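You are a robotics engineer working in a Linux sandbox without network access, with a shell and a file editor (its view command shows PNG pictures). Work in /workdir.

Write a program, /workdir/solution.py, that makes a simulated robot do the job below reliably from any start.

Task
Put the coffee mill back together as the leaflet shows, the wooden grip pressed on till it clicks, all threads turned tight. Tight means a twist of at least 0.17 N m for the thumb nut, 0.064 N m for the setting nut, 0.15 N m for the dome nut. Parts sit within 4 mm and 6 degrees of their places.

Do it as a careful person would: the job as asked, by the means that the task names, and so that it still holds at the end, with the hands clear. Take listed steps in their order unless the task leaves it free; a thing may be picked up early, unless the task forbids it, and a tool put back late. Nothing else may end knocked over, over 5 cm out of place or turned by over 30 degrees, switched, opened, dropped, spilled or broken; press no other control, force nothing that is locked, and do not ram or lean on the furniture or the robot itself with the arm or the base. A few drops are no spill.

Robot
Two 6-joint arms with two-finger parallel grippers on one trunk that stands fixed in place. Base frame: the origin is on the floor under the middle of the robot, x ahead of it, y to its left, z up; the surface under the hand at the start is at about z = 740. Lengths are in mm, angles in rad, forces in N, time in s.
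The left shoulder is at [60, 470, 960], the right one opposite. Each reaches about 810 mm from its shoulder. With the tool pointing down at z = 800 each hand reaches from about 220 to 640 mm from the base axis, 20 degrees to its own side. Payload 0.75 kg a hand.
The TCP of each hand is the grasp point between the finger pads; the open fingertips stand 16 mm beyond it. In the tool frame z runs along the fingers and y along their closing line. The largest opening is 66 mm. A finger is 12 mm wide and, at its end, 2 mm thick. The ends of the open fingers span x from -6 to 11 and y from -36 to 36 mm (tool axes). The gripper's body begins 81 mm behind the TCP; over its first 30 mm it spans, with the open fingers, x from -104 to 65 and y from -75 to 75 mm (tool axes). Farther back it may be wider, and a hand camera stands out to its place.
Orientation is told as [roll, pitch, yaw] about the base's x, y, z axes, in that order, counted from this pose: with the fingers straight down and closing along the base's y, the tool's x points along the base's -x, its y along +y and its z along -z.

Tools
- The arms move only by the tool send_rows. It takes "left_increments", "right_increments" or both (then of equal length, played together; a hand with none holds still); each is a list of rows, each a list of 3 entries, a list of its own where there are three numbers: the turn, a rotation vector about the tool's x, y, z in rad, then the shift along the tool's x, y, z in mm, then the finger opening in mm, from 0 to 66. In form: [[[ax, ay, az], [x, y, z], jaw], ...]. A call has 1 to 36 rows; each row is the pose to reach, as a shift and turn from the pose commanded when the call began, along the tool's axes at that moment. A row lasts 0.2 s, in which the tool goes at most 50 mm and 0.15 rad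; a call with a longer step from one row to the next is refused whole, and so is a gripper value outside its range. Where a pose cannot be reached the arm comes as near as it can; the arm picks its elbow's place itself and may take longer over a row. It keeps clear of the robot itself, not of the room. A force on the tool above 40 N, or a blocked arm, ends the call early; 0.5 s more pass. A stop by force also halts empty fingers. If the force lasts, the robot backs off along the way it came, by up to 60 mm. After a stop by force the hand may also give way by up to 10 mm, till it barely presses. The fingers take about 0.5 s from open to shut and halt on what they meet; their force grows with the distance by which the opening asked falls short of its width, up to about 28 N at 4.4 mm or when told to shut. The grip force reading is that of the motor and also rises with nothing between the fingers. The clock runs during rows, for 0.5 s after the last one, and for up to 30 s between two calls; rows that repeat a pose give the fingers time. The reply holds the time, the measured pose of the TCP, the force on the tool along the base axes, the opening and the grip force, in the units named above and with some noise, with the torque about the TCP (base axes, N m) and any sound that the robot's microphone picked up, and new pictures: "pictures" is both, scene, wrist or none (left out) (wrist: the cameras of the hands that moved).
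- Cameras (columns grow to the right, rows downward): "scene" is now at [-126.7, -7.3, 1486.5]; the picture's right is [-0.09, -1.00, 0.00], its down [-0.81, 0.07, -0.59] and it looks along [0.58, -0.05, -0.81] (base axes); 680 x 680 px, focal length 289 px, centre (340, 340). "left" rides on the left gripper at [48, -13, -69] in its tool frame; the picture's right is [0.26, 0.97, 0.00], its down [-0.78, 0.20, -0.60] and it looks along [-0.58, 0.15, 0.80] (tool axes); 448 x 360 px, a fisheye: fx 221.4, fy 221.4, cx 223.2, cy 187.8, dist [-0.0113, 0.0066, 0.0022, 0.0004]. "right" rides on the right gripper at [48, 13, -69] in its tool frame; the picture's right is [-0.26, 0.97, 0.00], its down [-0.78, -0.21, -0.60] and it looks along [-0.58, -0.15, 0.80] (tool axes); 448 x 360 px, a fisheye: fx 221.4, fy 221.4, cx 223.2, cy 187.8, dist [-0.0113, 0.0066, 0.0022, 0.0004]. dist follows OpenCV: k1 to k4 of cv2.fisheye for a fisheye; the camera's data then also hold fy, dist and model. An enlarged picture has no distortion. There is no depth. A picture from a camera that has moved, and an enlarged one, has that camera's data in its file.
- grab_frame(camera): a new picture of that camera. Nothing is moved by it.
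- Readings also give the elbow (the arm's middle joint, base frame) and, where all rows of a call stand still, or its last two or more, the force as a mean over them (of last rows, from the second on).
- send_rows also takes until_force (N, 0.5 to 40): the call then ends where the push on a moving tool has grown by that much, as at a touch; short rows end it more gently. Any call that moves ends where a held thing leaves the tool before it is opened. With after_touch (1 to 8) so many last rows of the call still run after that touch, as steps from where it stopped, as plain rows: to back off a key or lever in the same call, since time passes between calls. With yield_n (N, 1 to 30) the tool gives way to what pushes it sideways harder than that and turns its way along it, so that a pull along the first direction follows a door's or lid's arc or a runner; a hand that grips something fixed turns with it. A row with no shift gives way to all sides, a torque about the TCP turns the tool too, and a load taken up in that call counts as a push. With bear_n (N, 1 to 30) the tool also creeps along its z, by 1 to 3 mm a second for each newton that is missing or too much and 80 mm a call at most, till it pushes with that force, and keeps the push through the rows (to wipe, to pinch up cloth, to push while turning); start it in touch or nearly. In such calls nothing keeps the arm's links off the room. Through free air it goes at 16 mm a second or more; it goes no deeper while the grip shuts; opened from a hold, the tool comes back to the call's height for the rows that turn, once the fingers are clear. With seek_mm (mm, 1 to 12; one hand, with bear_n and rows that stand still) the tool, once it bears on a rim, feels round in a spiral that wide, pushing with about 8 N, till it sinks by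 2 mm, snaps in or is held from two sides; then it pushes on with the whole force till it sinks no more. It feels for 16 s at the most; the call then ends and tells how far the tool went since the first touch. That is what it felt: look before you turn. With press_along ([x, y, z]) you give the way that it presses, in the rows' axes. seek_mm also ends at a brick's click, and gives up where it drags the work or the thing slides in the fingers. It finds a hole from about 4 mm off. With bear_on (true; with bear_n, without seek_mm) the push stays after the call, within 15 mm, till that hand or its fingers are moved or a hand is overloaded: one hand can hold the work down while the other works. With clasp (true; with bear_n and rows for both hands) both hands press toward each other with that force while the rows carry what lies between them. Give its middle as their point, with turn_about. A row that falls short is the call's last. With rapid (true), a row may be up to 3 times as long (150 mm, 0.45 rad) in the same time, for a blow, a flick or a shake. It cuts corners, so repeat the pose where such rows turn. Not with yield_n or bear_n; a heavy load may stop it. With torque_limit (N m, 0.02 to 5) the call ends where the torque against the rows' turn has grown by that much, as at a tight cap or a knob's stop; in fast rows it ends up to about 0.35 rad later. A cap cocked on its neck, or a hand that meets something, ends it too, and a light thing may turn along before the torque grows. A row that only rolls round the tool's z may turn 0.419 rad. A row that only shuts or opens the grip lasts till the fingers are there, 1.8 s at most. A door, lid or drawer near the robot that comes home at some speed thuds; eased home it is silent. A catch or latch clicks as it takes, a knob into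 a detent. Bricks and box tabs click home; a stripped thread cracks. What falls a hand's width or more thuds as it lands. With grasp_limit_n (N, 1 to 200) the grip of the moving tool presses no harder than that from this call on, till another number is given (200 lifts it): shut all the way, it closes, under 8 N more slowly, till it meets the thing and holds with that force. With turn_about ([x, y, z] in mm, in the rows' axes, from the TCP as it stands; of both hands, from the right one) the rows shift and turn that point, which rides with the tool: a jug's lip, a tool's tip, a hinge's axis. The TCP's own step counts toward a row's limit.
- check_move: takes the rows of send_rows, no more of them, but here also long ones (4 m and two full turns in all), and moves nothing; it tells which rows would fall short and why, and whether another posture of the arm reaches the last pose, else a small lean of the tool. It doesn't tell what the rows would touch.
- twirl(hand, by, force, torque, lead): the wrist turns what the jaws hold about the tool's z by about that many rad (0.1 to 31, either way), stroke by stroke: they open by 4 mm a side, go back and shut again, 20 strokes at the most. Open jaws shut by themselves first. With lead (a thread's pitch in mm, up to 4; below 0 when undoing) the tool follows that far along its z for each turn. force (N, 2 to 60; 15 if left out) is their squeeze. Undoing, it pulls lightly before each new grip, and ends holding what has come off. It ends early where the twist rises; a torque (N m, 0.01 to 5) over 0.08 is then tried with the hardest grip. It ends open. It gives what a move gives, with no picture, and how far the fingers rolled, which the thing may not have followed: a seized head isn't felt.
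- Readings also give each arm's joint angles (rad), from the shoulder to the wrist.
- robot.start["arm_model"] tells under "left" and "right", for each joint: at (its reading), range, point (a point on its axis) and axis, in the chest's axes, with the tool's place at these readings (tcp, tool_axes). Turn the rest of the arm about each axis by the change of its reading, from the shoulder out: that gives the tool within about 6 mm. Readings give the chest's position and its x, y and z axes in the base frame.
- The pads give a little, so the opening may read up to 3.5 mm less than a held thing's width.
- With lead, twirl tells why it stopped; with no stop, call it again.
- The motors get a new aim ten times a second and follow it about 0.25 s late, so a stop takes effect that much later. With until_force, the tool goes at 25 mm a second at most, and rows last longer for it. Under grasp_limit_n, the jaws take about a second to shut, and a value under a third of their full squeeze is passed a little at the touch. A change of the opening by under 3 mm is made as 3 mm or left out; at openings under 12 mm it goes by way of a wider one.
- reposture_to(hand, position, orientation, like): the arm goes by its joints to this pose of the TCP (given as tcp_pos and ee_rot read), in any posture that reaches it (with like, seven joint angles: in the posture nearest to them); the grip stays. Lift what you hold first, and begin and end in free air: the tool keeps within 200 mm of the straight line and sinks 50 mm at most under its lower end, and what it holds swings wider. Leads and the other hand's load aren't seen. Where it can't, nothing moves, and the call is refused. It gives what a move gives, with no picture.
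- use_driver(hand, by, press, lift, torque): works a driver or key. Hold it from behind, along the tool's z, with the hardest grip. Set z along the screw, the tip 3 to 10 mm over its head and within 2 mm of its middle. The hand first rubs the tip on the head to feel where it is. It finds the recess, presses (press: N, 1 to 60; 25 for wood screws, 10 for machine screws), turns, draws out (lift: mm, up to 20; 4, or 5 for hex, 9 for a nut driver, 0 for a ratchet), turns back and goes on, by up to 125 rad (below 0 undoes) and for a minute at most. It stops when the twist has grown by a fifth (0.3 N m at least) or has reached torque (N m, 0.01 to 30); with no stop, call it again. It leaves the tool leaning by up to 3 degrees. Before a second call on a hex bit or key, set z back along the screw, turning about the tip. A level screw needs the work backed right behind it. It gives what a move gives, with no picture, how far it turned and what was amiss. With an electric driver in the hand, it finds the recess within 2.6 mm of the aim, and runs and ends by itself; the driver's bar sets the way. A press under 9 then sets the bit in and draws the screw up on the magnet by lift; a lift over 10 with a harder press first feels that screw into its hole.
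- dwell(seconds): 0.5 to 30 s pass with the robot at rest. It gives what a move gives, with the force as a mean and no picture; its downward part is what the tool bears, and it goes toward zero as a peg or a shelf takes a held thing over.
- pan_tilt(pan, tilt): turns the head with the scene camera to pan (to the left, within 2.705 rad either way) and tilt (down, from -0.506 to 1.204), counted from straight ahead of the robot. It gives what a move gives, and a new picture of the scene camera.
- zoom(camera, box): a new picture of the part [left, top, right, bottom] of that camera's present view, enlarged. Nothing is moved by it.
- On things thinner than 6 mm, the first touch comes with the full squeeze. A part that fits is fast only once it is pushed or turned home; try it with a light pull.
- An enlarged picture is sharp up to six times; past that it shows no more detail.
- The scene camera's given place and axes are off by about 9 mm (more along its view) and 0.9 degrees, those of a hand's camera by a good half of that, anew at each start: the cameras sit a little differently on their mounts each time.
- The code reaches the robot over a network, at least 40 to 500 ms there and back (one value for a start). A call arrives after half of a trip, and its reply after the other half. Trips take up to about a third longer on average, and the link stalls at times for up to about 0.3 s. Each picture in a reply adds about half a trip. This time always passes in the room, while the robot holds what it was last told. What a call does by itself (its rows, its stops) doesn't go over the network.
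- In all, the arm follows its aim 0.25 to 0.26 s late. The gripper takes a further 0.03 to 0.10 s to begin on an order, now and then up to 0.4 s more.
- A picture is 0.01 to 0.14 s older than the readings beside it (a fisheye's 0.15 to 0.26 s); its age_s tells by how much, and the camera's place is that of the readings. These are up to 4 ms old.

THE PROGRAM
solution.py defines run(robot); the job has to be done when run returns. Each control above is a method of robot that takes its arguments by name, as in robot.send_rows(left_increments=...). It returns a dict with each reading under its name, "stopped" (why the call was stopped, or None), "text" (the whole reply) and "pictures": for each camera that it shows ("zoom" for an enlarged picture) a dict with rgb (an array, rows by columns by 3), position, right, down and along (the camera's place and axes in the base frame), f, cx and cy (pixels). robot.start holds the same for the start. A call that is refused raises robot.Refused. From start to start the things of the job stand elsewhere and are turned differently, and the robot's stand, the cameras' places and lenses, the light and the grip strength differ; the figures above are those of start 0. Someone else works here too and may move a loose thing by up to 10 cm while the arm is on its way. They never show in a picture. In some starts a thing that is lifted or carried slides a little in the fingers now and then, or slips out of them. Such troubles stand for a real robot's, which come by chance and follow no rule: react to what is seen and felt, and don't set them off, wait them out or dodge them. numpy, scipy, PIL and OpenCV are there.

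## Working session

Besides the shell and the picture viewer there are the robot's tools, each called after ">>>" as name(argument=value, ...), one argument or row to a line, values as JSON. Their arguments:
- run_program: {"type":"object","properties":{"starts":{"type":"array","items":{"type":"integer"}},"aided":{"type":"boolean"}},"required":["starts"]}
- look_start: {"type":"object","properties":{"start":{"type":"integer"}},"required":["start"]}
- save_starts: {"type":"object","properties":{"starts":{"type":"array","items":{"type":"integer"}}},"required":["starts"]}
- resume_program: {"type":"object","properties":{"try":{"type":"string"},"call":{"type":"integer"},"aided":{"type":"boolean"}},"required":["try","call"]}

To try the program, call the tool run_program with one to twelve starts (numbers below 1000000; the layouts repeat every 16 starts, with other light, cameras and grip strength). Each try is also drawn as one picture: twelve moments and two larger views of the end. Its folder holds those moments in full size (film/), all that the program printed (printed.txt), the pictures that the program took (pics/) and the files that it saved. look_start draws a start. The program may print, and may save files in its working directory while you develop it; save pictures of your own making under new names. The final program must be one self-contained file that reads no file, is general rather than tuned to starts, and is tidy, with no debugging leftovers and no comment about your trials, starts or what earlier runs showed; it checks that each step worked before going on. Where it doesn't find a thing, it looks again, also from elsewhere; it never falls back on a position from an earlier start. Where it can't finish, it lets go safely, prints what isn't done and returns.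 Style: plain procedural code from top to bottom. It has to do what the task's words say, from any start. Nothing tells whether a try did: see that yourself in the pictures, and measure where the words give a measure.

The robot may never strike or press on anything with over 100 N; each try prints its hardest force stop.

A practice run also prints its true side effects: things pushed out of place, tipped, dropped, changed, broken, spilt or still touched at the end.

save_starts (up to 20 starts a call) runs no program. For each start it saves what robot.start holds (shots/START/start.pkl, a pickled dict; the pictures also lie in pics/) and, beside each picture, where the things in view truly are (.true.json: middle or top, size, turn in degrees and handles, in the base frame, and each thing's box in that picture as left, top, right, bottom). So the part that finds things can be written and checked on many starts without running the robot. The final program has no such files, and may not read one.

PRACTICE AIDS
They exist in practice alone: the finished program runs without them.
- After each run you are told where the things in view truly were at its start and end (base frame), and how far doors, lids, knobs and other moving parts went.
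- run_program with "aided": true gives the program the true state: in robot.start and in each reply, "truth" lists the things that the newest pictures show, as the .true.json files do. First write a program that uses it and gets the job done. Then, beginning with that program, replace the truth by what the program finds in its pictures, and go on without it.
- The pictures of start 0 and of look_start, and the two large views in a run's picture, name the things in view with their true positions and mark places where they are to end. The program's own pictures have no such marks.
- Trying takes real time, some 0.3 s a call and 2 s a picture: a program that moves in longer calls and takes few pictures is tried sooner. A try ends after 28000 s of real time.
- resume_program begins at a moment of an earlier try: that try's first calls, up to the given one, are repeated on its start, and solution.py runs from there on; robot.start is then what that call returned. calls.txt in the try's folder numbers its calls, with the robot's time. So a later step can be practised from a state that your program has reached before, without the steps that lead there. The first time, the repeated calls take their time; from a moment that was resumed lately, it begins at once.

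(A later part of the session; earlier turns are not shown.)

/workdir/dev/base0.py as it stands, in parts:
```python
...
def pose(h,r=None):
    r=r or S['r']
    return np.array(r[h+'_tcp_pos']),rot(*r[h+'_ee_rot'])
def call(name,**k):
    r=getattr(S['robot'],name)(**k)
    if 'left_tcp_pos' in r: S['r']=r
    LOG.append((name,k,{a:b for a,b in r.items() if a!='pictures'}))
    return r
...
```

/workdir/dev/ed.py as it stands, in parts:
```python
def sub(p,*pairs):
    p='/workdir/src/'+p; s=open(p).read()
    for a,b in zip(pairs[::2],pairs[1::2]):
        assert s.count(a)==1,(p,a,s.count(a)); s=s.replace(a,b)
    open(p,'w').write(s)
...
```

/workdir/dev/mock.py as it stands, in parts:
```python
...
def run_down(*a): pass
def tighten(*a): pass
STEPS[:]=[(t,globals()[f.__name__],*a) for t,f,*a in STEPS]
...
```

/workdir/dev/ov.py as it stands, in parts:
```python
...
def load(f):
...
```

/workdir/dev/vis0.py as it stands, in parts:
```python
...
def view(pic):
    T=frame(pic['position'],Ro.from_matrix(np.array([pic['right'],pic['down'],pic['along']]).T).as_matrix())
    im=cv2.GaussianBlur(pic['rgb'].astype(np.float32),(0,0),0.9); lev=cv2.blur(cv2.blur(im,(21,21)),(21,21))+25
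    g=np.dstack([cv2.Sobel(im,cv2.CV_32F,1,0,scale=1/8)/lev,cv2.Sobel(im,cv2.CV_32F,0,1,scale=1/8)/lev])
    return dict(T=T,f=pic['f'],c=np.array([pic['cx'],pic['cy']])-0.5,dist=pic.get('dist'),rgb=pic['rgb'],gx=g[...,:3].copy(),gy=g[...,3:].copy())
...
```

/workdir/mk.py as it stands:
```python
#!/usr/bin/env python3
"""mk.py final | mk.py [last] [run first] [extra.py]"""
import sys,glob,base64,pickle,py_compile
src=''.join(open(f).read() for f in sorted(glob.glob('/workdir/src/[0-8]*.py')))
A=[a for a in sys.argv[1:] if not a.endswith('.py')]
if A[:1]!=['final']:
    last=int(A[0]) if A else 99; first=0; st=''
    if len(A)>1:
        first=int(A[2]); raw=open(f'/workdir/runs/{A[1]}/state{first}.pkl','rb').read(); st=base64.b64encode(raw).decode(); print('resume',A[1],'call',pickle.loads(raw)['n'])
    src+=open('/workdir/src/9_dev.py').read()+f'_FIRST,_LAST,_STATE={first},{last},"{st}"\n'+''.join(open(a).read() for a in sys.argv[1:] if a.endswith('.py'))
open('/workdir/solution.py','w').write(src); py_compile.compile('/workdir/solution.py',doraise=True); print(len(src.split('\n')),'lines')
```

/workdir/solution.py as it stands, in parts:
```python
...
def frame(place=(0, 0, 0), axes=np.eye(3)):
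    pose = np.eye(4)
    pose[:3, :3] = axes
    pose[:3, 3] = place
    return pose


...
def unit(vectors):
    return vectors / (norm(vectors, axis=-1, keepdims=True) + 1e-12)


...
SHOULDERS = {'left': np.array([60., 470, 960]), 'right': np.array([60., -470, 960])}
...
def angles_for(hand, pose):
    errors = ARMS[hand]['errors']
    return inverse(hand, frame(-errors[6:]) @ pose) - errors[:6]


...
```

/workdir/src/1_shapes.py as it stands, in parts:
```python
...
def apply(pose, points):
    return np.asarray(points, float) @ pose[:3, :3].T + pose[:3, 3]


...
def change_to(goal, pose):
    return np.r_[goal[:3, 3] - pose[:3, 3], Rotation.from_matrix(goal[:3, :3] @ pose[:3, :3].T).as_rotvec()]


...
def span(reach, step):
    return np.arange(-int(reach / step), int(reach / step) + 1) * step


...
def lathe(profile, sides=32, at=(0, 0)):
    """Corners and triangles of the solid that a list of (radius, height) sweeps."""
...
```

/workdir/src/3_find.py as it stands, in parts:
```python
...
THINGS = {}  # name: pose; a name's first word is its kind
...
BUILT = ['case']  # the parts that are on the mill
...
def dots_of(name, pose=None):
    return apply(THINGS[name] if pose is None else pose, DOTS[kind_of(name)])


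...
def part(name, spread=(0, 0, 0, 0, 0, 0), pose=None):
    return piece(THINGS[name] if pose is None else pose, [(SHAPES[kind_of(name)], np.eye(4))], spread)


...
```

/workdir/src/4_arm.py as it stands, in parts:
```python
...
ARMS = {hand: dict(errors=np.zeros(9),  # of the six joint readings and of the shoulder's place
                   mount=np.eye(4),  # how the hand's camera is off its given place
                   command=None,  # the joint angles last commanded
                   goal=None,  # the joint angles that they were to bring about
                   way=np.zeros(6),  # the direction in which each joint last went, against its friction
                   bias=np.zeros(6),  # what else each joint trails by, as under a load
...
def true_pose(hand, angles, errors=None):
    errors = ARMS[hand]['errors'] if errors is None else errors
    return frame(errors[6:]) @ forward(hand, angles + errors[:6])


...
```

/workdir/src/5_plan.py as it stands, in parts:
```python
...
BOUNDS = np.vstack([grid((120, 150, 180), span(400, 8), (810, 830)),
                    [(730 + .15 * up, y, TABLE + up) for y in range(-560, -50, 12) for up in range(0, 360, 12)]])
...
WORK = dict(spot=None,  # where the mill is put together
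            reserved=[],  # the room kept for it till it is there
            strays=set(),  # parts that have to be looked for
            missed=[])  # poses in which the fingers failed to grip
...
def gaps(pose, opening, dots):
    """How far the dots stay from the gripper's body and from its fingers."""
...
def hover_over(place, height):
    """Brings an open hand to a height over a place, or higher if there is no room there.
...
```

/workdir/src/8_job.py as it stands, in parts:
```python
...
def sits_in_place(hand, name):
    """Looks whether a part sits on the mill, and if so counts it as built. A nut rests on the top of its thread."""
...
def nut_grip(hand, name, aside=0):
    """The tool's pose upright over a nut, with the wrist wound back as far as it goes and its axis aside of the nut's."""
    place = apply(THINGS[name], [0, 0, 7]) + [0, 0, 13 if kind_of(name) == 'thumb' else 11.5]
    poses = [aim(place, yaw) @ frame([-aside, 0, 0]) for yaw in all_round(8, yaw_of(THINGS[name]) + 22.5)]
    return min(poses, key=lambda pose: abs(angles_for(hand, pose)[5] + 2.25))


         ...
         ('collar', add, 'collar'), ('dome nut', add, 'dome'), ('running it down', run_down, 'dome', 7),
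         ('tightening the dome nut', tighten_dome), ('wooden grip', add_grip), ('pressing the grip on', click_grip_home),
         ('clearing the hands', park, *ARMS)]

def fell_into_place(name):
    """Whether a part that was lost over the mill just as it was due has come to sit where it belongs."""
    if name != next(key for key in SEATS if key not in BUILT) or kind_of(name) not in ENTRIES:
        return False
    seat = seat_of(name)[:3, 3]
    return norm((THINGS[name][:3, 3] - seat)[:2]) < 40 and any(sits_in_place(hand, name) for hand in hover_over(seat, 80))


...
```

```bash
cd /workdir && cat src/4_arm.py src/7_handle.py
```

```text
# ---------------------------------------------------------------- the arms

SHOULDERS = {'left': np.array([60., 470, 960]), 'right': np.array([60., -470, 960])}
UPPER_ARM, FOREARM, HAND = 305.85, 300.0, 199.7
LOWEST, HIGHEST = np.array([-3, -1.2, .4, -2.2, .35, -2.6]), np.array([3, 1.41, 2.7, 2.2, 2.1, 2.6])
GIVE = np.array([5, 5, 5, 30, 30, 30]) / 1000  # rad for each N m
DOWN = np.diag([-1., 1, -1])
ROBOT = {}  # the link to the robot and its latest readings
ARMS = {hand: dict(errors=np.zeros(9),  # of the six joint readings and of the shoulder's place
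                   mount=np.eye(4),  # how the hand's camera is off its given place
                   command=None,  # the joint angles last commanded
                   goal=None,  # the joint angles that they were to bring about
                   way=np.zeros(6),  # the direction in which each joint last went, against its friction
                   bias=np.zeros(6),  # what else each joint trails by, as under a load
                   held=None,  # the name of the part in the fingers
                   grip=None,  # the tool's pose in that part's frame
                   origin=None,  # where that part was taken from
                   jaw=66.0, width=0.0, barring=False) for hand in SHOULDERS}


class Mishap(Exception):
    """A step didn't go as planned."""


def succeeds(action, *arguments):
    try:
        action(*arguments)
    except Mishap as mishap:
        print(f'Setback: {mishap}.')
        return False
    return True


def call(control, **arguments):
    try:
        reply = getattr(ROBOT['link'], control)(**arguments)
    except ROBOT['link'].Refused as refusal:
        raise Mishap(f'{control} was refused: {refusal}') from None
    if 'left_tcp_pos' in reply:
        ROBOT['now'] = reply
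    return reply


def reading(hand, what):
    return ROBOT['now'][f'{hand}_{what}']


def aim(place, yaw, tilt=0):
    """The tool's pose with the fingers tilted from straight down toward the direction yaw (degrees)."""
    return frame(place, turn([0, 0, np.radians(yaw)]) @ turn([0, -np.radians(tilt), 0]) @ DOWN)


def chain(hand, angles):
    """A point on each joint's axis, the axes, and the tool's pose."""
    axes, axis_list = np.eye(3), []
    for angle, about in zip(angles, (2, 1, 1, 2, 1, 2)):
        axis_list.append(axes[:, about])
        axes = axes @ turn(np.eye(3)[about] * angle)
    shoulder = SHOULDERS[hand]
    elbow = shoulder + UPPER_ARM * turn(axis_list[1] * angles[1])[:, 2]
    wrist = elbow + FOREARM * axis_list[3]
    points = np.array([shoulder, shoulder, elbow, wrist, wrist, wrist])
    return points, np.array(axis_list), frame(wrist + HAND * axes[:, 2], axes)


def forward(hand, angles):
    return chain(hand, angles)[2]


def inverse(hand, pose):
    wrist = pose[:3, 3] - HAND * pose[:3, 2] - SHOULDERS[hand]
    elbow = np.arccos(min(1, (wrist @ wrist - UPPER_ARM ** 2 - FOREARM ** 2) / (2 * UPPER_ARM * FOREARM)))
    swing = np.arctan2(wrist[1], wrist[0])
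    lean = np.arccos(wrist[2] / norm(wrist)) - np.arctan2(FOREARM * np.sin(elbow), UPPER_ARM + FOREARM * np.cos(elbow))
    rest = (turn([0, 0, swing]) @ turn([0, lean + elbow, 0])).T @ pose[:3, :3]
    return np.array([swing, lean, elbow, np.arctan2(rest[1, 2], rest[0, 2]), np.arccos(np.clip(rest[2, 2], -1, 1)),
                     np.arctan2(rest[2, 1], -rest[2, 0])])


def true_pose(hand, angles, errors=None):
    errors = ARMS[hand]['errors'] if errors is None else errors
    return frame(errors[6:]) @ forward(hand, angles + errors[:6])


def angles_for(hand, pose):
    errors = ARMS[hand]['errors']
    return inverse(hand, frame(-errors[6:]) @ pose) - errors[:6]


def read_pose(hand):
    return frame(reading(hand, 'tcp_pos'), Rotation.from_euler('xyz', reading(hand, 'ee_rot')).as_matrix() @ DOWN)


def joints(hand):
    return inverse(hand, read_pose(hand))


def tool(hand):
    return true_pose(hand, joints(hand))


def lag(hand, angles):
    """How far the soft joints trail their command: by friction, by the links' weight and by the load."""
    points, axes, pose = chain(hand, angles)
    weight = np.zeros(6)
    for mass, middle, borne_by in ((.8, points[1:3].mean(0), 2), (.9, points[2:4].mean(0), 3),
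                                   (.9, apply(pose, [-12, 0, -115]), 6)):
        weight[:borne_by] += (axes * np.cross(middle - points, [0, 0, -.00981 * mass])).sum(1)[:borne_by]
    friction = ARMS[hand]['way'] * [4, 3 + 1.25 * abs(weight[1]), 8, 2.6, 2.1, 5]
    return (friction - weight * [0, 2.45, 2.75, 10, 6, 0]) / 1000 + ARMS[hand]['bias']


def learn_lag(hand):
    """Takes what the arm now trails by as what it will trail by on its further way."""
    arm = ARMS[hand]
    arm['goal'] = joints(hand)
    arm['bias'] += arm['command'] - arm['goal'] - lag(hand, arm['goal'])


def anchor(hand):
    """Commands the present pose outright, so that the rows that follow start from a known command."""
    arm = ARMS[hand]
    arm.update(goal=joints(hand), way=np.zeros(6), bias=np.zeros(6))
    command = arm['goal'] + lag(hand, arm['goal'])
    pose = forward(hand, command)
    call('reposture_to', hand=hand, position=pose[:3, 3].tolist(), like=reading(hand, 'joint angles'),
         orientation=Rotation.from_matrix(pose[:3, :3] @ DOWN).as_euler('xyz').tolist())
    arm['command'] = command


def lost_load(hand):
    return ARMS[hand]['held'] and reading(hand, 'width') < .4 * ARMS[hand]['width'] - .5


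def send(hand, commands, **options):
    """Sends one row for each set of joint angles. Tells whether the torque limit among the options ended the call."""
    arm = ARMS[hand]
    for first in range(0, len(commands), 36):
        start = inv(forward(hand, arm['command']))
        steps = [change_to(start @ forward(hand, angles), np.eye(4)) for angles in commands[first:first + 36]]
        rows = [[step[3:].tolist(), step[:3].tolist(), float(arm['jaw'])] for step in steps]
        reply = call('send_rows', **{f'{hand}_increments': rows}, **options)
        arm['command'] = commands[first:first + 36][-1]
        if reply['stopped'] or 'out of reach' in reply['text']:
            arm['command'] = joints(hand)
            anchor(hand)
        if reply['stopped']:
            if 'torque' not in reply['stopped']:
                raise Mishap(reply['stopped'])
            return True
    if lost_load(hand):
        raise Mishap(f'the {arm["held"]} left the fingers')
    return False


def wait_till_still(hand):
    for _ in range(12):
        before = joints(hand)
        call('dwell', seconds=.5)
        if np.abs(joints(hand) - before).max() < .004:
            return


def follow(hand, path, settle=True):
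    """Leads the joints through a list of angles. To settle, the command ends where friction keeps them still."""
    arm, commands = ARMS[hand], []
    for angles in path:
        arm['way'] = np.clip(arm['way'] + (angles - arm['goal']) / .002, -1, 1)
        arm['goal'] = angles
        commands.append(angles + lag(hand, angles))
    if settle:
        arm['way'] = np.zeros(6)
        commands += [commands[-1], arm['goal'] + lag(hand, arm['goal'])]
    send(hand, commands)
    if np.abs(joints(hand) - arm['goal']).max() > .03:
        wait_till_still(hand)


def path_between(hand, start, end, speed, straight):
    """Joint angles, row by row, that ease from start to end at no more than speed mm a row."""
    first = forward(hand, start)
    change = change_to(forward(hand, end), first)

    def on_the_way(share):
        return inverse(hand, nudged(first, share * change)) if straight else start + share * (end - start)

    poses = [forward(hand, on_the_way(share)) for share in np.linspace(0, 1, 9)]
    steps = np.array([change_to(b, a) for a, b in zip(poses, poses[1:])])
    rows = max(norm(steps[:, :3], axis=1).max() / speed, norm(steps[:, 3:], axis=1).max() / min(.12, speed / 170),
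               np.abs(end - start).max() / 8 / .16)
    count = int(np.ceil(4 * np.pi * rows + .01))
    return [on_the_way((1 - np.cos(np.pi * (i + 1) / count)) / 2) for i in range(count)]


def move(hand, pose, speed=8, settle=True):
    follow(hand, path_between(hand, ARMS[hand]['goal'], angles_for(hand, pose), speed, True), settle)


def move_exactly(hand, pose, speed=8):
    move(hand, pose, speed)
    if np.abs(pose[:3, 3] - tool(hand)[:3, 3]).max() > 1.5:
        learn_lag(hand)
        move(hand, pose, 5)


def trim(hand, pose):
    """Brings the fingertips onto their line by the wrist alone, whose joints stick the least."""
    for _ in range(3):
        miss = apply(inv(tool(hand)) @ pose, [0, 0, 10])[:2]
        if norm(miss) < .7:
            return
        _, axes, now = chain(hand, joints(hand))
        change = np.linalg.solve((HAND + 10) * (np.cross(axes[3:5], now[:3, 2]) @ now[:3, :2]).T, miss)
        send(hand, [ARMS[hand]['command'] + np.r_[0, 0, 0, change, 0]])
        ARMS[hand]['goal'] = joints(hand)


def shift(hand, by, rows=1):
    """Shifts the command as it stands; against something solid that makes about 0.6 N for each mm."""
    start = forward(hand, ARMS[hand]['command'])
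    send(hand, [inverse(hand, frame(np.multiply(by, (i + 1) / rows)) @ start) for i in range(rows)])
    ARMS[hand]['goal'] = joints(hand)


def roll(hand, angle, rate=.4, **options):
    """Turns the wrist, clockwise as seen from behind the tool."""
    count = int(abs(angle) / rate) + 1
    start = ARMS[hand]['command']
    stopped = send(hand, [start + np.eye(6)[5] * angle * (i + 1) / count for i in range(count)], **options)
    ARMS[hand]['goal'] = joints(hand)
    return stopped


def set_jaw(hand, opening):
    ARMS[hand]['jaw'] = min(66, opening)
    send(hand, [ARMS[hand]['command']] * 2)
    return reading(hand, 'width')


def press(hand, force):
    """Bears straight down on what the tool touches, by straining the soft joints as that force does."""
    arm = ARMS[hand]
    points, axes, pose = chain(hand, joints(hand))
    give = GIVE * (axes * np.cross(pose[:3, 3] - points, [0, 0, -force / 1000])).sum(1)
    arm.update(goal=joints(hand), way=np.zeros(6), bias=np.zeros(6))
    send(hand, np.linspace(arm['command'], arm['goal'] + lag(hand, arm['goal']) + give, 4)[1:])


def glide(hand, pose, depth, point, step=1.2, force=4.0):
    """Sinks in small steps till the tool is depth below the pose, keeping a point of the tool on its line.

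    Gives False where something bears the tool with the force before it gets there.
    """
    outward = turn([0, 0, joints(hand)[0]])
    free, least, before, push = [], np.inf, np.inf, 3
    for count in range(90):
        out, aside, above = (apply(tool(hand), point) - apply(pose, point)) @ outward
        if above < -depth:
            return True
        least = min(least, above + step * count)
        late = above + step * count - least
        if late < 2 and len(free) < 8:
            free.append(reading(hand, 'force')[2])
        if late > 1.5 * force + 10 or late > force + 2.5 and reading(hand, 'force')[2] > np.median(free) + force:
            break
        least += .1
        push = min(6, push + .7) if abs(aside) > 1 and abs(aside - before) < .25 else 3  # the shoulder sticks
        before, wound = aside, 500 * (ARMS[hand]['command'][0] - joints(hand)[0])
        shift(hand, outward @ [np.clip(-.3 * out, -.2, .2) * step,
                               -.6 * aside - push * np.clip(aside / .6, -1, 1) - wound, -step])
    return False



# ---------------------------------------------------------------- taking and leaving parts

def viewing(pose):
    """The pose from which to look at what the fingers would hold; a tilted hand carries its camera lower."""
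    return raised(pose, 45 - 55 * min(0, pose[2, 0]))


def take(hand, name, grip, width):
    """Grips the part over which the hand hovers."""
    arm, pose = ARMS[hand], raised(THINGS[name] @ grip, sunk(THINGS[name] @ grip, opening_for(width)))
    move_exactly(hand, raised(pose, 26))
    move(hand, raised(pose, 13), 6, settle=False)
    if glide(hand, pose, -1.2, [0, 0, 10], 2):
        trim(hand, pose)
    else:
        press(hand, 0)
    held = set_jaw(hand, 0)
    if not width - 4.5 < held < width + 2.5:
        set_jaw(hand, opening_for(width))
        move(hand, raised(pose, 45))
        WORK['missed'].append(pose)
        WORK['strays'].add(name)
        raise Mishap(f'the fingers did not close on the {name} as they should')
    arm.update(held=name, grip=inv(THINGS[name]) @ pose, width=held, origin=THINGS[name])


def reach_for(hand, name, grip, width):
    """Goes to a part and grips it if it is still where it was; if not, finds it again and gives False."""
    expected = THINGS[name]
    park(other(hand))
    ARMS[hand]['jaw'] = opening_for(max(width, 28))
    travel(hand, viewing(expected @ grip))
    if not locate(hand, name):
        find_again(name)
    elif norm(THINGS[name][:3, 3] - expected[:3, 3]) < 6:
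        ARMS[hand]['jaw'] = opening_for(width)
        take(hand, name, grip, width)
    return ARMS[hand]['held'] == name


def let_go(hand, rise=50):
    arm = ARMS[hand]
    press(hand, 0)
    pose = tool(hand)
    THINGS[arm['held']], arm['held'] = pose @ inv(arm['grip']), None
    set_jaw(hand, opening_for(arm['width']) - 3)
    learn_lag(hand)
    if rise:
        move(hand, raised(pose, rise), 10)


def set_down(hand, pose):
    """Puts the held part on the table or on its rest, and looks how it has come to lie."""
    arm = ARMS[hand]
    name, goal = arm['held'], pose @ arm['grip']
    goal = raised(goal, sunk(goal, opening_for(arm['width'])))
    travel(hand, raised(goal, 50), 20 if name == 'case' else 30)
    learn_lag(hand)
    move_exactly(hand, raised(goal, 24))
    move(hand, raised(goal, 10), 6, settle=False)
    glide(hand, goal, 1, [0, 0, 10], 2.5, 8 if name == 'case' else 3)
    let_go(hand, (viewing(goal) - goal)[2, 3])
    THINGS[name] = aligned(THINGS[name], pose[:3, 2])
    THINGS[name][2, 3] = pose[2, 3] if pose[2, 3] > TABLE + 7 else TABLE
    stayed_upright = max(tilt_of(pose), tilt_of(arm['origin'])) < 1
    if not (stayed_upright and locate(hand, name) or examine(name)):
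        find_again(name)


def in_the_way(name, pose):
    """Whether a part stands where the mill is to be built, or where the tray goes into it."""
    x, y, _ = apply(inv(WORK['spot']), dots_of(name, pose)).T
    return ((np.abs(x) < 115) & (np.abs(y) < 115) | (x < 0) & (np.abs(y) < 62) & (x > -290)).any()


def free_spots(name, pose, goal, room):
    """Places on the table for a part in a stance, with room round it; those that make the least detour come first."""
    others, footprint = cKDTree(obstacles(name)[:, :2]), DOTS[kind_of(name)][::len(DOTS[kind_of(name)]) // 150 + 1]
    upright = tilt_of(pose) < 1
    yaws, step = all_round(1 if upright and kind_of(name) not in SYMMETRY else 12), 20 if upright else 40
    spots = grid(range(260, 601, step), span(280, step), yaws)
    detours = sum(weight * norm(spots[:, :2] - middle_of(name, end)[:2], axis=1)
                  + (tilt_of(THINGS[name]) < 30) * ((spots[:, 2] - yaw_of(end) + 180) % 360 - 180) ** 2 / 50
                  for end, weight in ((THINGS[name], 1), (goal, 1.5)))
    for x, y, yaw in spots[np.argsort(detours)]:
        spot = flat(x, y, 0, yaw) @ pose
        dots = apply(spot, footprint)[:, :2]
        if (norm([x, y] - WORK['spot'][:2, 3]) > 135 + room and dots[:, 1].max() < 335 - room
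                and others.query(dots, distance_upper_bound=room)[0].min() > room and not in_the_way(name, spot)):
            yield spot


def plan_aside(name, taking, pose, goal, onward):
    """Plans how to bring a part into a stance at a free spot; onward gives the cost of going on from a spot."""
    for room in (45, 25, 12) if taking else ():
        plans = []
        for _, spot in zip(range(80), free_spots(name, pose, goal, room)):
            cost, *plan = best_carry(name, taking, holds(name, spot, taking, True), spot)
            more = onward(spot) if plan else np.inf
            if more < CRAMPED:
                plans.append((cost + more, plan))
            if len(plans) == (4 if tilt_of(pose) < 1 and kind_of(name) not in SYMMETRY else 12):
                break
        if plans:
            return min(plans, key=lambda entry: entry[0])[1]


def put_aside(name, goal, tilts):
    """Moves a part to a spot from which it can be brought to the goal.

    A toppled part is stood up there, or else turned so that it can be, or else tipped as far as the arm allows.
    """
    taking, placing = holds(name, THINGS[name], any_hold(name)), final_holds(name, goal, tilts)

    def to_goal(spot):
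        return best_carry(name, holds(name, spot, placing), placing, goal)[0]

    def to_upright(spot):
        upright, lying = flat(*spot[:2, 3], TABLE), holds(name, spot, any_hold(name))
        return best_carry(name, lying, holds(name, upright, lying, True), upright)[0]

    tilt, choices = tilt_of(THINGS[name]), [(stance(name), to_goal)]
    if 60 < tilt < 110 and kind_of(name) not in SYMMETRY:
        choices.append((stance(name, tilt), to_upright))
    for lean in (0, 45, 65, 88, 110, 135):
        for way in all_round(4 if lean and kind_of(name) in SYMMETRY else 1) if lean < max(1, tilt - 30) else ():
            axes = turn([0, np.radians(lean), 0]) @ turn([0, 0, np.radians(way)]) @ stance(name)[:3, :3]
            choices.append((grounded(name, axes), lambda spot: 0))
    choices.append((grounded(name, THINGS[name][:3, :3]), lambda spot: 0))
    plan = next(filter(None, (plan_aside(name, taking, pose, goal, onward) for pose, onward in choices)), None)
    if not plan:
        WORK['strays'].add(name)
        raise Mishap(f'no hand can move the {name}')
    hand, grip, width, end = plan
    if reach_for(hand, name, grip, width):
        move(hand, raised(tool(hand), 40))
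        succeeds(locate_load, hand)
        set_down(hand, end)


def way_for(name, goal, tilts):
    """Plans how to bring a part to the goal; where no one grip will do, it first moves the part on the table."""
    for _ in range(9):
        placing = final_holds(name, goal, tilts)
        if not placing:
            break
        cost, *plan = best_carry(name, holds(name, THINGS[name], placing), placing, goal)
        if cost < CRAMPED and tilt_of(THINGS[name]) < 30:
            return plan
        put_aside(name, goal, tilts)
    raise Mishap(f'no hand can bring the {name} to its place')


def grasp(name, goal, tilts=ANY_TILT):
    """Grips a part so that it can be brought to the goal. Gives the hand and the pose in which the part will arrive."""
    for _ in range(5):
        hand, grip, width, end = way_for(name, goal, tilts)
        if reach_for(hand, name, grip, width):
            return hand, end
    raise Mishap(f'the {name} could not be gripped')
```

```bash
cd /workdir && cp -r src backup/src_i && sed -i 's/^def tighten(\*a): pass/def tighten(*a): return 0/' dev/mock.py && ./mk.py 26 && timeout 500 python3 dev/mock.py 0 3 2>&1 | tail -20; for l in 1_shapes.py:123 3_find.py:11 5_plan.py:90 5_plan.py:92 5_plan.py:174 6_look.py:7 6_look.py:101 6_look.py:236 6_look.py:267; do sed -n "${l#*:}p" src/${l%:*}; done
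```

```text
2275 lines
== 0 thumb:l:az-4/t-12>az-30/t-12@340,240,-45 case:r:az-1/t35>az-266/t35@262,48,94 board:l:az-18/t35>az-86/t35 tray:r:az15/t35>az-266/t35@265,-2,94 ring:r:az27/t-0>az49/t-0 spindle:r:az32/t12>az64/t12 hopper:r:az-67/t-0>az49/t-0 bridge:r:az82/t12>az4/t12 thumb:l:az-30/t0>az-41/t-0 thumb 2:l:az-24/t-0>az-41/t0 spacer:l:az-28/t-0>az-71/t0 setting:l:az-37/t-0>az-50/t-0 crank:r:az82/t-12>az-176/t-12 collar:r:az9/t12>az64/t12 dome:r:az-2/t24>az45/t24@460,40,68 dome:l:az-45/t-0>az-213/t0 grip:r:az54/t-0>az58/t-0
   sim 1329s calls 626 cpu 18
== 3 case:r:az80/t50>az-176/t50@262,0,94 board:l:az5/t43>az-86/t43 tray:l:az9/t-0>az60/t-0@458,56,60 tray:r:az60/t35>az-266/t35@265,-50,94 ring:r:az-44/t12>az34/t12 spindle:r:az-209/t-0>az64/t0 hopper:r:az86/t0>az-206/t-0 bridge:r:az-242/t-0>az4/t0 thumb:l:az-23/t-0>az-41/t0 thumb 2:l:az-43/t-0>az-41/t0 spacer:l:az-40/t-0>az-71/t0 setting:l:az-17/t-0>az-50/t0 crank:r:az-62/t-0>az4/t0 collar:r:az24/t-0>az64/t0 dome:r:az80/t-0>az-82/t-0 grip:r:az21/t-0>az58/t0
   sim 1269s calls 604 cpu 11
    return lathe([(radius + .05, height + .02), (radius, height + .02), (radius, -.02), (radius + .05, -.02)], 32, (0, y))
         'crank': (90, -90, 180), 'dome': (90, 132, 160), 'grip': (77, 180)}  # by which a fallen part may lie rolled over
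    """Dots on all that stands in the way. The loose spindle counts as upright, which a part that goes onto it makes it."""
    return np.vstack([BOUNDS, *WORK['reserved'], *(dots_of(name, poses[name]) for name in poses if name not in apart_from)])
        angles = angles_for(hand, frame([*unit(SHOULDERS[hand][:2] - pose[:2, 3]) * inward, height - pose[2, 3]]) @ pose)
    picture = call('zoom', camera='scene', box=[float(left), float(top), float(right), float(bottom)])['pictures']['zoom']
        return np.concatenate([scaled] + [change_to(view['rig']['pose'], true_pose(hand, view['joints'], scaled * usual))
        return min(*gaps(there, arm['width'], around.data), around.query(apply(there, load[::3]), 1, 0, 2, 13)[0].min(), 12)
    hiding, aside, spin = [part(name) for name in BUILT if name not in fixed], span(reach, .5 + reach / 75), min(reach, 45)
```

```bash
cd /workdir && cat src/6_look.py
```

```text
# ---------------------------------------------------------------- looking

SCENE = {}  # the scene camera: its given pose, its rig and its whole view


def scene_view(left, top, right, bottom):
    picture = call('zoom', camera='scene', box=[float(left), float(top), float(right), float(bottom)])['pictures']['zoom']
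    return view_of(picture, SCENE['rig'], inv(SCENE['given']) @ camera_of(picture))


def table_views(down=0):
    """Three enlarged pictures that cover the work area, with the hands out of the way."""
    park(*ARMS)
    f, (cx, cy) = SCENE['view']['f'], SCENE['view']['centre']
    return [scene_view(cx + f * (side - .26), cy + f * (down - .26), cx + f * (side + .26), cy + f * (down + .26))
            for side in (-.36, 0, .36)]


def hand_view(hand, place=None, radius=0):
    """A picture of the hand's camera: whole, or enlarged round a ball at a place."""
    arm = ARMS[hand]
    if place is None:
        picture = call('grab_frame', camera=hand)['pictures'][hand]
    else:
        lens = arm['lens']
        middle = apply(inv(tool(hand) @ arm['mount'] @ lens['mount']), place)
        half = np.clip(lens['f'] * np.arctan(radius / norm(middle)), 55, 130)
        at = np.clip(pixel(lens, middle), half + 1, lens['size'] - half - 1)
        picture = call('zoom', camera=hand, box=np.r_[at - half, at + half].tolist())['pictures']['zoom']
    screens = [(FINGERS[side], flat(y=side * reading(hand, 'width') / 2)) for side in FINGERS]
    if arm['held']:
        screens.append((SHAPES[kind_of(arm['held'])], inv(arm['grip'])))
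    return view_of(picture, piece(tool(hand)), arm['mount'] @ inv(read_pose(hand)) @ camera_of(picture), screens)


def find_all():
    """Finds every part from the scene camera and gives the pictures."""
    picture = call('pan_tilt', pan=-.06, tilt=.87)['pictures']['scene']
    SCENE.update(given=camera_of(picture), rig=piece(camera_of(picture)))
    SCENE['view'] = view_of(picture, SCENE['rig'], np.eye(4))
    views = table_views()
    for good, reach in ((.5, 48), (.5, 180), (.4, 180)):
        for name in [*TINTS, 'thumb 2']:
            for height in (10, 0) if name in ON_RESTS else (0,):
                if name not in THINGS:
                    score, pose = search(views, name, stances(name, 0, height, reach))
                    if score > good:
                        THINGS[name] = pose
        if len(THINGS) > 3:
            adjust(views, (4, 3, 2))
        if len(THINGS) == len(SEATS):
            THINGS['rest'] = THINGS['board'] @ flat(z=-10)
            THINGS['rest 2'] = THINGS['bridge'] @ flat(-27, 0, -10)
            return [dict(view, maps=None, blur=None) for view in views]
        views = table_views(.08 if good == .5 and reach == 48 else -.04)
    raise Mishap('not found: ' + ', '.join(name for name in SEATS if name not in THINGS))


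def adjust(views, reaches):
    """Fits all parts and all cameras' rigs together."""
    pieces = {name: part(name, loose_spread(name, pose, 30, 1 if name in ON_RESTS else .1))
              for name, pose in THINGS.items() if name in SEATS}
    rig = SCENE['rig']
    rig.update(piece(SCENE['given'], spread=(7, 7, 7, .6, .6, .6)), pose=rig['pose'])
    fit(views, list(pieces.values()), reaches)
    rig.update(piece(rig['pose']))
    for rest, name in (('rest', 'board'), ('rest 2', 'bridge')):
        if rest in THINGS:
            THINGS[rest] = pieces[name]['pose'] @ inv(THINGS[name]) @ THINGS[rest]
    THINGS.update({name: thing['pose'] for name, thing in pieces.items()})


def find_mount(hand):
    """Finds how the hand's camera sits, from where it sees the fingertips."""
    arm = ARMS[hand]
    arm['lens'] = hand_view(hand)
    rig = piece(arm['lens']['mount'], spread=(5, 5, 5, .5, .5, .5))
    views, pieces = [], []
    for opening in (14, 40, 66):
        half = set_jaw(hand, opening) / 2
        call('dwell', seconds=.5)
        view = hand_view(hand, apply(tool(hand), [0, 0, -6]), 42)
        pieces.append(piece(np.eye(4), [(FINGERTIPS[side], flat(y=side * half)) for side in FINGERTIPS],
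                            (.02, .02, .02, 0, 0, 0)))
        views.append(dict(view, rig=rig, mount=inv(rig['pose']) @ view['mount'], screens=(), shows=pieces[-1:]))
    shifts = grid(span(16, 1), span(16, 1), span(22, 1.4))
    scores = sum(agreement(view, *outline(view, [tips], 8)[0], shifts @ eye(view)[:3, :3])
                 for view, tips in zip(views, pieces))
    rig['pose'] = frame(-shifts[scores.argmax()]) @ rig['pose']
    fit(views, pieces, (6, 4, 3, 2))
    if rig['score'] < .4:
        raise Mishap(f'the {hand} camera does not show the fingers where they should be')
    arm['mount'] = rig['pose'] @ inv(rig['guess'])


def solve_errors(hand, views):
    """Sets the arm's errors so that its joint readings give the poses that its camera saw."""
    usual = np.r_[np.radians([1, 1, 1.3, 2.5, 1.7, 2.5]), 8, 8, 2]

    def misses(scaled):
        return np.concatenate([scaled] + [change_to(view['rig']['pose'], true_pose(hand, view['joints'], scaled * usual))
                                          * [1.4, 1.4, 1.4, 300, 300, 300] for view in views])

    ARMS[hand]['errors'] = least_squares(misses, ARMS[hand]['errors'] / usual, loss='soft_l1', f_scale=2).x * usual


def place_view(hand, view):
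    """Finds where the hand was from the parts that its picture shows, and tells whether that worked."""
    view['rig'] = piece(true_pose(hand, view['joints']), spread=(15, 15, 15, 4, 4, 4))
    pieces = [part(name, (.7, .7, 0, 0, 0, .3)) for name in SEATS]
    swivel(view, pieces)
    fit([view], pieces, (8, 6, 4, 3, 2))
    return view['rig']['score'] > .62 and view['rig']['seen'] > 120


def calibrate(scene_views):
    """Looks at the parts from several poses of each hand, to find how far its joint readings are off."""
    shots = {}
    for hand in ARMS:
        side, views, good = np.sign(SHOULDERS[hand][1]), [], []
        for x, y, z, yaw, tilt in ((470, 140, 1000, 20, 0), (600, 190, 960, -20, 24), (570, 40, 960, 50, 30),
                                   (440, 270, 930, -10, 0), (400, 60, 930, -50, 0), (300, 10, 950, 10, -8)):
            travel(hand, aim([x, side * y, z], -side * yaw, tilt))
            if not views:
                find_mount(hand)
            views.append(dict(hand_view(hand), joints=joints(hand)))
            if place_view(hand, views[-1]):
                good.append(views[-1])
                solve_errors(hand, good)
        good += [view for view in views if view['rig']['score'] <= .62 and place_view(hand, view)]
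        if len(good) < 3:
            raise Mishap(f'the {hand} camera does not show the parts where they should be')
        shots[hand] = good
        park(hand)
    for view in shots['left'] + shots['right']:
        view['rig']['spread'] *= 5
    adjust(scene_views + shots['left'] + shots['right'], (3, 2, 2))
    for hand in ARMS:
        solve_errors(hand, shots[hand])
    drift = np.mean([arm['errors'][6:] for arm in ARMS.values()], 0) * [1, 1, 0]
    for arm in ARMS.values():
        arm['errors'][6:] -= drift
    THINGS.update({name: frame(-drift) @ pose for name, pose in THINGS.items()})
    SCENE['rig'].update(piece(frame(-drift) @ SCENE['rig']['pose']))


def close_view(hand, dots, margin=14):
    middle = (dots.min(0) + dots.max(0)) / 2
    return hand_view(hand, middle, norm(dots - middle, axis=1).max() + margin)


def locate(hand, name):
    """Finds a loose part in a close picture from the hand, and tells whether it is about where it was."""
    kind, pose = kind_of(name), THINGS[name]
    yaws = directions(name) if kind in FLATS else span(3 * (kind in SYMMETRY), 1.5)
    thing = match(close_view(hand, dots_of(name)), name, pose, grid(span(12, .6), span(12, .6), (-2, 0, 2)),
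                  grid([0], [0], span(16, 2) if tilt_of(pose) > 1 else yaws))
    there = thing['score'] > (.45 if norm(thing['pose'][:3, 3] - pose[:3, 3]) < 4 else .55)
    if there:
        THINGS[name] = thing['pose']
    return there


def examine(name):
    """Looks closely at how a part lies, and at the things right beside it. Tells whether the part is there."""
    own = cKDTree(dots_of(name))
    views = {key: [] for key in (name, *THINGS) if key not in BUILT and own.query(dots_of(key))[0].min() < 22}
    for hand in hover_over([*middle_of(name)[:2], own.maxes[2]], max(50, size_of(name) - 15)):
        for key in views:
            if key == name or not locate(hand, key):
                views[key].append(close_view(hand, dots_of(key), 26))
    return name in [key for key in views if len(views[key]) == 2 and recognise(views[key], key)]


def outlooks(near):
    """Pictures of the table, set by set: from the scene camera, and from a hand over the places hidden from that."""
    yield table_views()
    for number, (x, y) in enumerate([near[:2], (410, 0), (260, -190), (260, 190), (450, -440), (450, 400)]):
        if number == 2:
            yield table_views(.1)
        yield [hand_view(hand, [x, y, TABLE], 150) for hand in hover_over([x, y, TABLE], 170)]


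def find_again(name):
    """Looks for a part that has left its place: first near that, then all over the table."""
    last, decoys = THINGS[name], []
    for views in outlooks(middle_of(name)):
        for area in ((middle_of(name, last), (150, 150)), (), ()):
            score, pose = search_any_way_up(views, name, *area, decoys=decoys)
            if score > .45:
                THINGS[name] = pose
                if examine(name):
                    return
                THINGS[name] = last
                decoys.append(middle_of(name, pose))
            elif not area:
                break
    raise Mishap(f'the {name} is nowhere to be seen')


def locate_load(hand):
    """Finds how the held part sits in the fingers, and gives the degrees by which it has tipped in them."""
    arm, pinch, tries = ARMS[hand], frame([3, 0, 9]), []
    kind, view = kind_of(arm['held']), close_view(hand, dots_of(arm['held'], tool(hand) @ inv(arm['grip'])))
    view.update(rig=piece(np.eye(4)), screens=view['screens'][:2])
    for wide in (False, True):
        load = piece(pinch, [(SHAPES[kind], inv(arm['grip'] @ pinch))], (2, .8, 1, *np.add((1, 3, 2), 5 * wide)))
        slide(view, load, [], grid(span(7 + 4 * wide, .5), span(1.5, .5), span(6 + 4 * wide, 1)),
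              grid(span(12 * wide, 6), span(6 + 15 * wide, 3), span(16 * wide * (kind in SYMMETRY), 4)))
        load['guess'] = frame(load['pose'][:3, 3] * [1, 0, 1])
        fit([view], [load])
        tries.append((load['score'] - .08 * wide, load['pose']))
        if load['score'] > .68:
            break
    score, pose = max(tries, key=lambda entry: entry[0])
    if score < .45:
        raise Mishap(f'the {arm["held"]} does not sit in the fingers as it should')
    before, arm['grip'] = arm['grip'], arm['grip'] @ pinch @ inv(pose)
    return tilt_of(before @ inv(arm['grip']))


def vantage(hand, pose, marks):
    """A pose near the given one from which the camera sees the marks past the fingers and their load."""
    arm = ARMS[hand]
    to_camera, load = inv(arm['mount'] @ arm['lens']['mount']), dots_of(arm['held'], inv(arm['grip']))
    fingers = [dots + [0, side * arm['width'] / 2, 0] for side, dots in FINGER_DOTS.items()]
    screens, around = cKDTree(unit(apply(to_camera, np.vstack([load, *fingers])))), cKDTree(obstacles(arm['held']))

    def cost(step):
        rays = unit(apply(to_camera @ inv(pose), marks - step))
        free = np.minimum(screens.query(rays)[0], .75 - np.arccos(rays[:, 2]))
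        return strain(hand, frame(step) @ pose) + norm(step) - 1200 * np.clip(free, .05, .15).sum()

    def room(step):
        there = frame(step) @ pose
        return min(*gaps(there, arm['width'], around.data), around.query(apply(there, load[::3]), 1, 0, 2, 13)[0].min(), 12)

    for step in sorted(grid(span(108, 9), span(108, 9), (0, 18)), key=cost):
        if min(room(step), room(step / 2)) >= room(0 * step):
            return frame(step) @ pose


def seat_of(name, yaw=None):
    """The pose in which a part belongs on the mill, turned as near to a yaw as its shape allows."""
    seat = THINGS['crank'] @ flat(0, -80.2, 5.3) if name == 'grip' else THINGS['case'] @ SEATS[name]
    angle = 0 if yaw is None else yaw - yaw_of(seat)
    return seat @ flat(yaw=180 * round(angle / 180) if name in ('board', 'tray', 'bridge') else angle)


def telling_shapes(name):
    """Once the ring is in, all work is on the mill's top, and of what is under the board only the studs count."""
    if 'ring' in BUILT and name in ('case', 'tray'):
        return [SHAPES['studs']] * (name == 'case')
    return [SHAPES[kind_of(name)]]


def locate_mill(view, loose=(), shifts=grid(span(3, .3), span(3, .3), [0]), yaws=(0,), reach=15):
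    """Fits the mill to a picture, as a whole and then part by part, and gives the parts' pieces.

    The mill may be off by the reach, and the loose parts by any of the shifts and yaws.
    """
    within = {name: inv(THINGS['case']) @ THINGS[name] for name in BUILT}
    fixed = [name for name in BUILT if name not in (*loose, 'crank')]
    mill = piece(flat(*THINGS['case'][:2, 3], TABLE, yaw_of(THINGS['case'])),
                 [(shape, within[name]) for name in fixed for shape in telling_shapes(name)],
                 (reach / 4, reach / 4, 2, .3, .3, reach / 8))
    hiding, aside, spin = [part(name) for name in BUILT if name not in fixed], span(reach, .5 + reach / 75), min(reach, 45)
    slide(view, mill, hiding, grid(aside, aside, (-2, 0, 2)), grid([0], [0], span(spin - 12, spin / 10)))
    fit([view], [mill, *hiding], (5, 3))
    if mill['score'] < .4:
        raise Mishap('the mill is not where it was')
    THINGS.update({name: mill['pose'] @ within[name] for name in BUILT})
    pieces = {name: piece(THINGS[name], [(shape, np.eye(4)) for shape in telling_shapes(name)], PLAY[kind_of(name)])
              for name in BUILT}
    for name in loose:
        others = [piece(pieces[key]['pose'], pieces[key]['shapes']) for key in BUILT if key != name]
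        slide(view, pieces[name], others, shifts, grid([0], [0], yaws))
    for name, thing in pieces.items():
        thing['guess'] = seat_of(name, yaw_of(thing['pose']))
    fit([view], list(pieces.values()))
    THINGS.update({name: thing['pose'] for name, thing in pieces.items()})
    return pieces


def survey(reach=45):
    """Finds the mill, and the way that its crank points, from the scene camera."""
    park(*ARMS)
    at = pixel(SCENE['view'], apply(inv(eye(SCENE['view'])), THINGS['case'][:3, 3] + [0, 0, 110]))
    view, loose = scene_view(*at - 43 - reach / 3, *at + 43 + reach / 3), [name for name in BUILT if name == 'crank']
    pieces = locate_mill(view, loose, grid([0], [0], span(4, 2)), all_round(120), reach)
    if any(pieces[name]['score'] < .5 for name in loose):
        raise Mishap('the crank is not on the spindle')


def locate_crank(hand):
    """The crank's pose as a level hand sees it. Such a hand's readings are further off, most of all in height."""
    crank = THINGS['crank']
    view = hand_view(hand, apply(crank, [0, -50, 12]), 60)
    group = piece(crank, [(SHAPES[name], inv(crank) @ THINGS[name]) for name in BUILT[BUILT.index('setting'):]],
                  (5, 5, 5, 2, 2, 3))
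    slide(view, group, [], grid(span(12, 1), span(12, 1), span(12, 1)), grid([0], [0], span(4, 2)))
    fit([view], [group])
    if group['score'] < .35:
        raise Mishap('the crank is not where it was')
    return group['pose']
```

```bash
cd /workdir && cat dev/ed.py && cat > /tmp/e.py <<'EOF'
exec(open('/workdir/dev/ed.py').read())
def S(f,a,b):
    p='/workdir/src/'+f; s=open(p).read(); assert s.count(a)==1,(f,a,s.count(a)); open(p,'w').write(s.replace(a,b))
S('1_shapes.py',"""    return lathe([(radius + .05, height + .02), (radius, height + .02), (radius, -.02), (radius + .05, -.02)], 32, (0, y))""",
"""    top, lip = height + .02, radius + .05
    return lathe([(lip, top), (radius, top), (radius, -.02), (lip, -.02)], 32, (0, y))""")
S('5_plan.py','''"""Dots on all that stands in the way. The loose spindle counts as upright, which a part that goes onto it makes it."""''',
'''"""Dots on all that stands in the way. The loose spindle counts as upright, as a part that goes on will make it."""''')
S('5_plan.py',"""    return np.vstack([BOUNDS, *WORK['reserved'], *(dots_of(name, poses[name]) for name in poses if name not in apart_from)])""",
"""    dots = [dots_of(name, pose) for name, pose in poses.items() if name not in apart_from]
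    return np.vstack([BOUNDS, *WORK['reserved'], *dots])""")
S('6_look.py',"""    picture = call('zoom', camera='scene', box=[float(left), float(top), float(right), float(bottom)])['pictures']['zoom']""",
"""    picture = call('zoom', camera='scene', box=np.array([left, top, right, bottom]).tolist())['pictures']['zoom']""")
S('6_look.py',"""        return np.concatenate([scaled] + [change_to(view['rig']['pose'], true_pose(hand, view['joints'], scaled * usual))
                                          * [1.4, 1.4, 1.4, 300, 300, 300] for view in views])""",
"""        changes = [change_to(view['rig']['pose'], true_pose(hand, view['joints'], scaled * usual)) for view in views]
        return np.r_[scaled, np.multiply(changes, [1.4, 1.4, 1.4, 300, 300, 300]).ravel()]""")
S('6_look.py',"""        return min(*gaps(there, arm['width'], around.data), around.query(apply(there, load[::3]), 1, 0, 2, 13)[0].min(), 12)""",
"""        of_load = around.query(apply(there, load[::3]), distance_upper_bound=13)[0].min()
        return min(*gaps(there, arm['width'], around.data), of_load, 12)""")
S('6_look.py',"""    hiding, aside, spin = [part(name) for name in BUILT if name not in fixed], span(reach, .5 + reach / 75), min(reach, 45)
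""","""    hiding = [part(name) for name in BUILT if name not in fixed]
    aside, spin = span(reach, .5 + reach / 75), min(reach, 45)
""")
S('8_job.py','''"""The tool's pose upright over a nut, with the wrist wound back as far as it goes and its axis aside of the nut's."""''',
'''"""The tool's pose upright over a nut, with the wrist wound well back and its axis aside of the nut's."""''')
S('8_job.py',"""         ('tightening the dome nut', tighten_dome), ('wooden grip', add_grip), ('pressing the grip on', click_grip_home),
         ('clearing the hands', park, *ARMS)]""","""         ('tightening the dome nut', tighten_dome), ('wooden grip', add_grip),
         ('pressing the grip on', click_grip_home), ('clearing the hands', park, *ARMS)]""")
S('8_job.py',"""    return norm((THINGS[name][:3, 3] - seat)[:2]) < 40 and any(sits_in_place(hand, name) for hand in hover_over(seat, 80))""",
"""    near = norm((THINGS[name][:3, 3] - seat)[:2]) < 40
    return near and any(sits_in_place(hand, name) for hand in hover_over(seat, 80))""")
EOF
python3 /tmp/e.py; sed -n 5,14p src/3_find.py; sed -n 165,180p src/5_plan.py
```

```text
def sub(p,*pairs):
    p='/workdir/src/'+p; s=open(p).read()
    for a,b in zip(pairs[::2],pairs[1::2]):
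        assert s.count(a)==1,(p,a,s.count(a)); s=s.replace(a,b)
    open(p,'w').write(s)
def fn(p,name,text):
    """replace a top-level function"""
    import re
    p='/workdir/src/'+p; s=open(p).read(); a=s.index('def '+name+'('); m=re.search(r'\n\n\n|\n\n?$',s[a:]); b=a+m.start()
    open(p,'w').write(s[:a]+text.strip('\n')+s[b:] if text.strip() else s[:a]+s[b:].lstrip('\n'))
         'bridge': (-.25, .33), 'crank': (-.25, .33), 'spindle': (-.04, .02), 'setting': (-.23, .31),
         'thumb': (-.02, -.53), 'dome': (-.17, .21), 'grip': (.04, -.24), 'spacer': (-.17, .12), 'collar': (0, -.55)}
SYMMETRY = {'case': 1, 'tray': 1, 'crank': 1, 'board': 2, 'bridge': 2, 'rest': 2}  # all other parts are round
FLATS = {'thumb': 12, 'setting': 10, 'dome': 8}
ROLLS = {'case': (), 'board': (), 'rest': (), 'tray': (90, -90, 180), 'ring': (73, 180), 'spindle': (96,),
         'hopper': (68, 180), 'bridge': (90,), 'thumb': (90, 180), 'spacer': (90,), 'setting': (90,), 'collar': (90,),
         'crank': (90, -90, 180), 'dome': (90, 132, 160), 'grip': (77, 180)}  # by which a fallen part may lie rolled over
BUILT = ['case']  # the parts that are on the mill
ON_RESTS = 'board', 'bridge', 'crank'
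SEATS = {'case': flat(), 'board': flat(z=85), 'tray': flat(-12.5, 0, 9.7), 'ring': flat(z=73), 'spindle': flat(z=70),
        plans.append((cost + more + worse, hand, grip, width, goal @ last_grip @ inv(grip)))
    return min(plans, key=lambda plan: plan[0])


def lifted(hand, angles, height):
    """The joint angles with the tool brought up to a height, and drawn in where the arm is too short for that."""
    pose = true_pose(hand, angles)
    if pose[2, 3] > height - 5:
        return angles
    for inward in range(0, 120, 10):
        angles = angles_for(hand, frame([*unit(SHOULDERS[hand][:2] - pose[:2, 3]) * inward, height - pose[2, 3]]) @ pose)
        if angles[2] > .55:
            break
    return np.clip(angles, LOWEST - .2, HIGHEST + [0, 0, 0, .2, 0, .2])
```

```bash
cd /workdir && cat > /tmp/e.py <<'EOF'
exec(open('/workdir/dev/ed.py').read())
sub('3_find.py',"""'grip': (77, 180)}  # by which a fallen part may lie rolled over""","""'grip': (77, 180)}  # how a fallen part may lie rolled""")
sub('5_plan.py',"""        angles = angles_for(hand, frame([*unit(SHOULDERS[hand][:2] - pose[:2, 3]) * inward, height - pose[2, 3]]) @ pose)
""","""        step = [*unit(SHOULDERS[hand][:2] - pose[:2, 3]) * inward, height - pose[2, 3]]
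        angles = angles_for(hand, frame(step) @ pose)
""")
EOF
python3 /tmp/e.py; awk 'length>120{print FILENAME": "FNR": "length}' src/[0-8]*.py; ./mk.py 26 && timeout 500 python3 dev/mock.py 5 2>&1 | tail -3; python3 -m pyflakes solution.py 2>&1 | head
```

```text
2281 lines
== 5 case:r:az6/t43>az-266/t43@262,-0,94 board:l:az-6/t43>az-86/t43 tray:l:az-24/t-0>az60/t0@458,76,60 tray:r:az60/t35>az-266/t35@265,-50,94 ring:r:az15/t12>az34/t12 spindle:r:az29/t-0>az64/t0 hopper:r:az-251/t0>az-206/t0 bridge:r:az72/t-0>az4/t-0 thumb:l:az-16/t-0>az-41/t-0 thumb 2:l:az-23/t12>az-41/t12 spacer:l:az-37/t24>az-71/t24 setting:l:az-14/t-0>az-50/t-0 crank:r:az60/t-0>az-188/t0 collar:r:az11/t-0>az64/t-0 dome:r:az11/t-0>az-82/t-0 grip:r:az19/t-0>az58/t0
   sim 1266s calls 602 cpu 11
python3.13: No module named pyflakes
```

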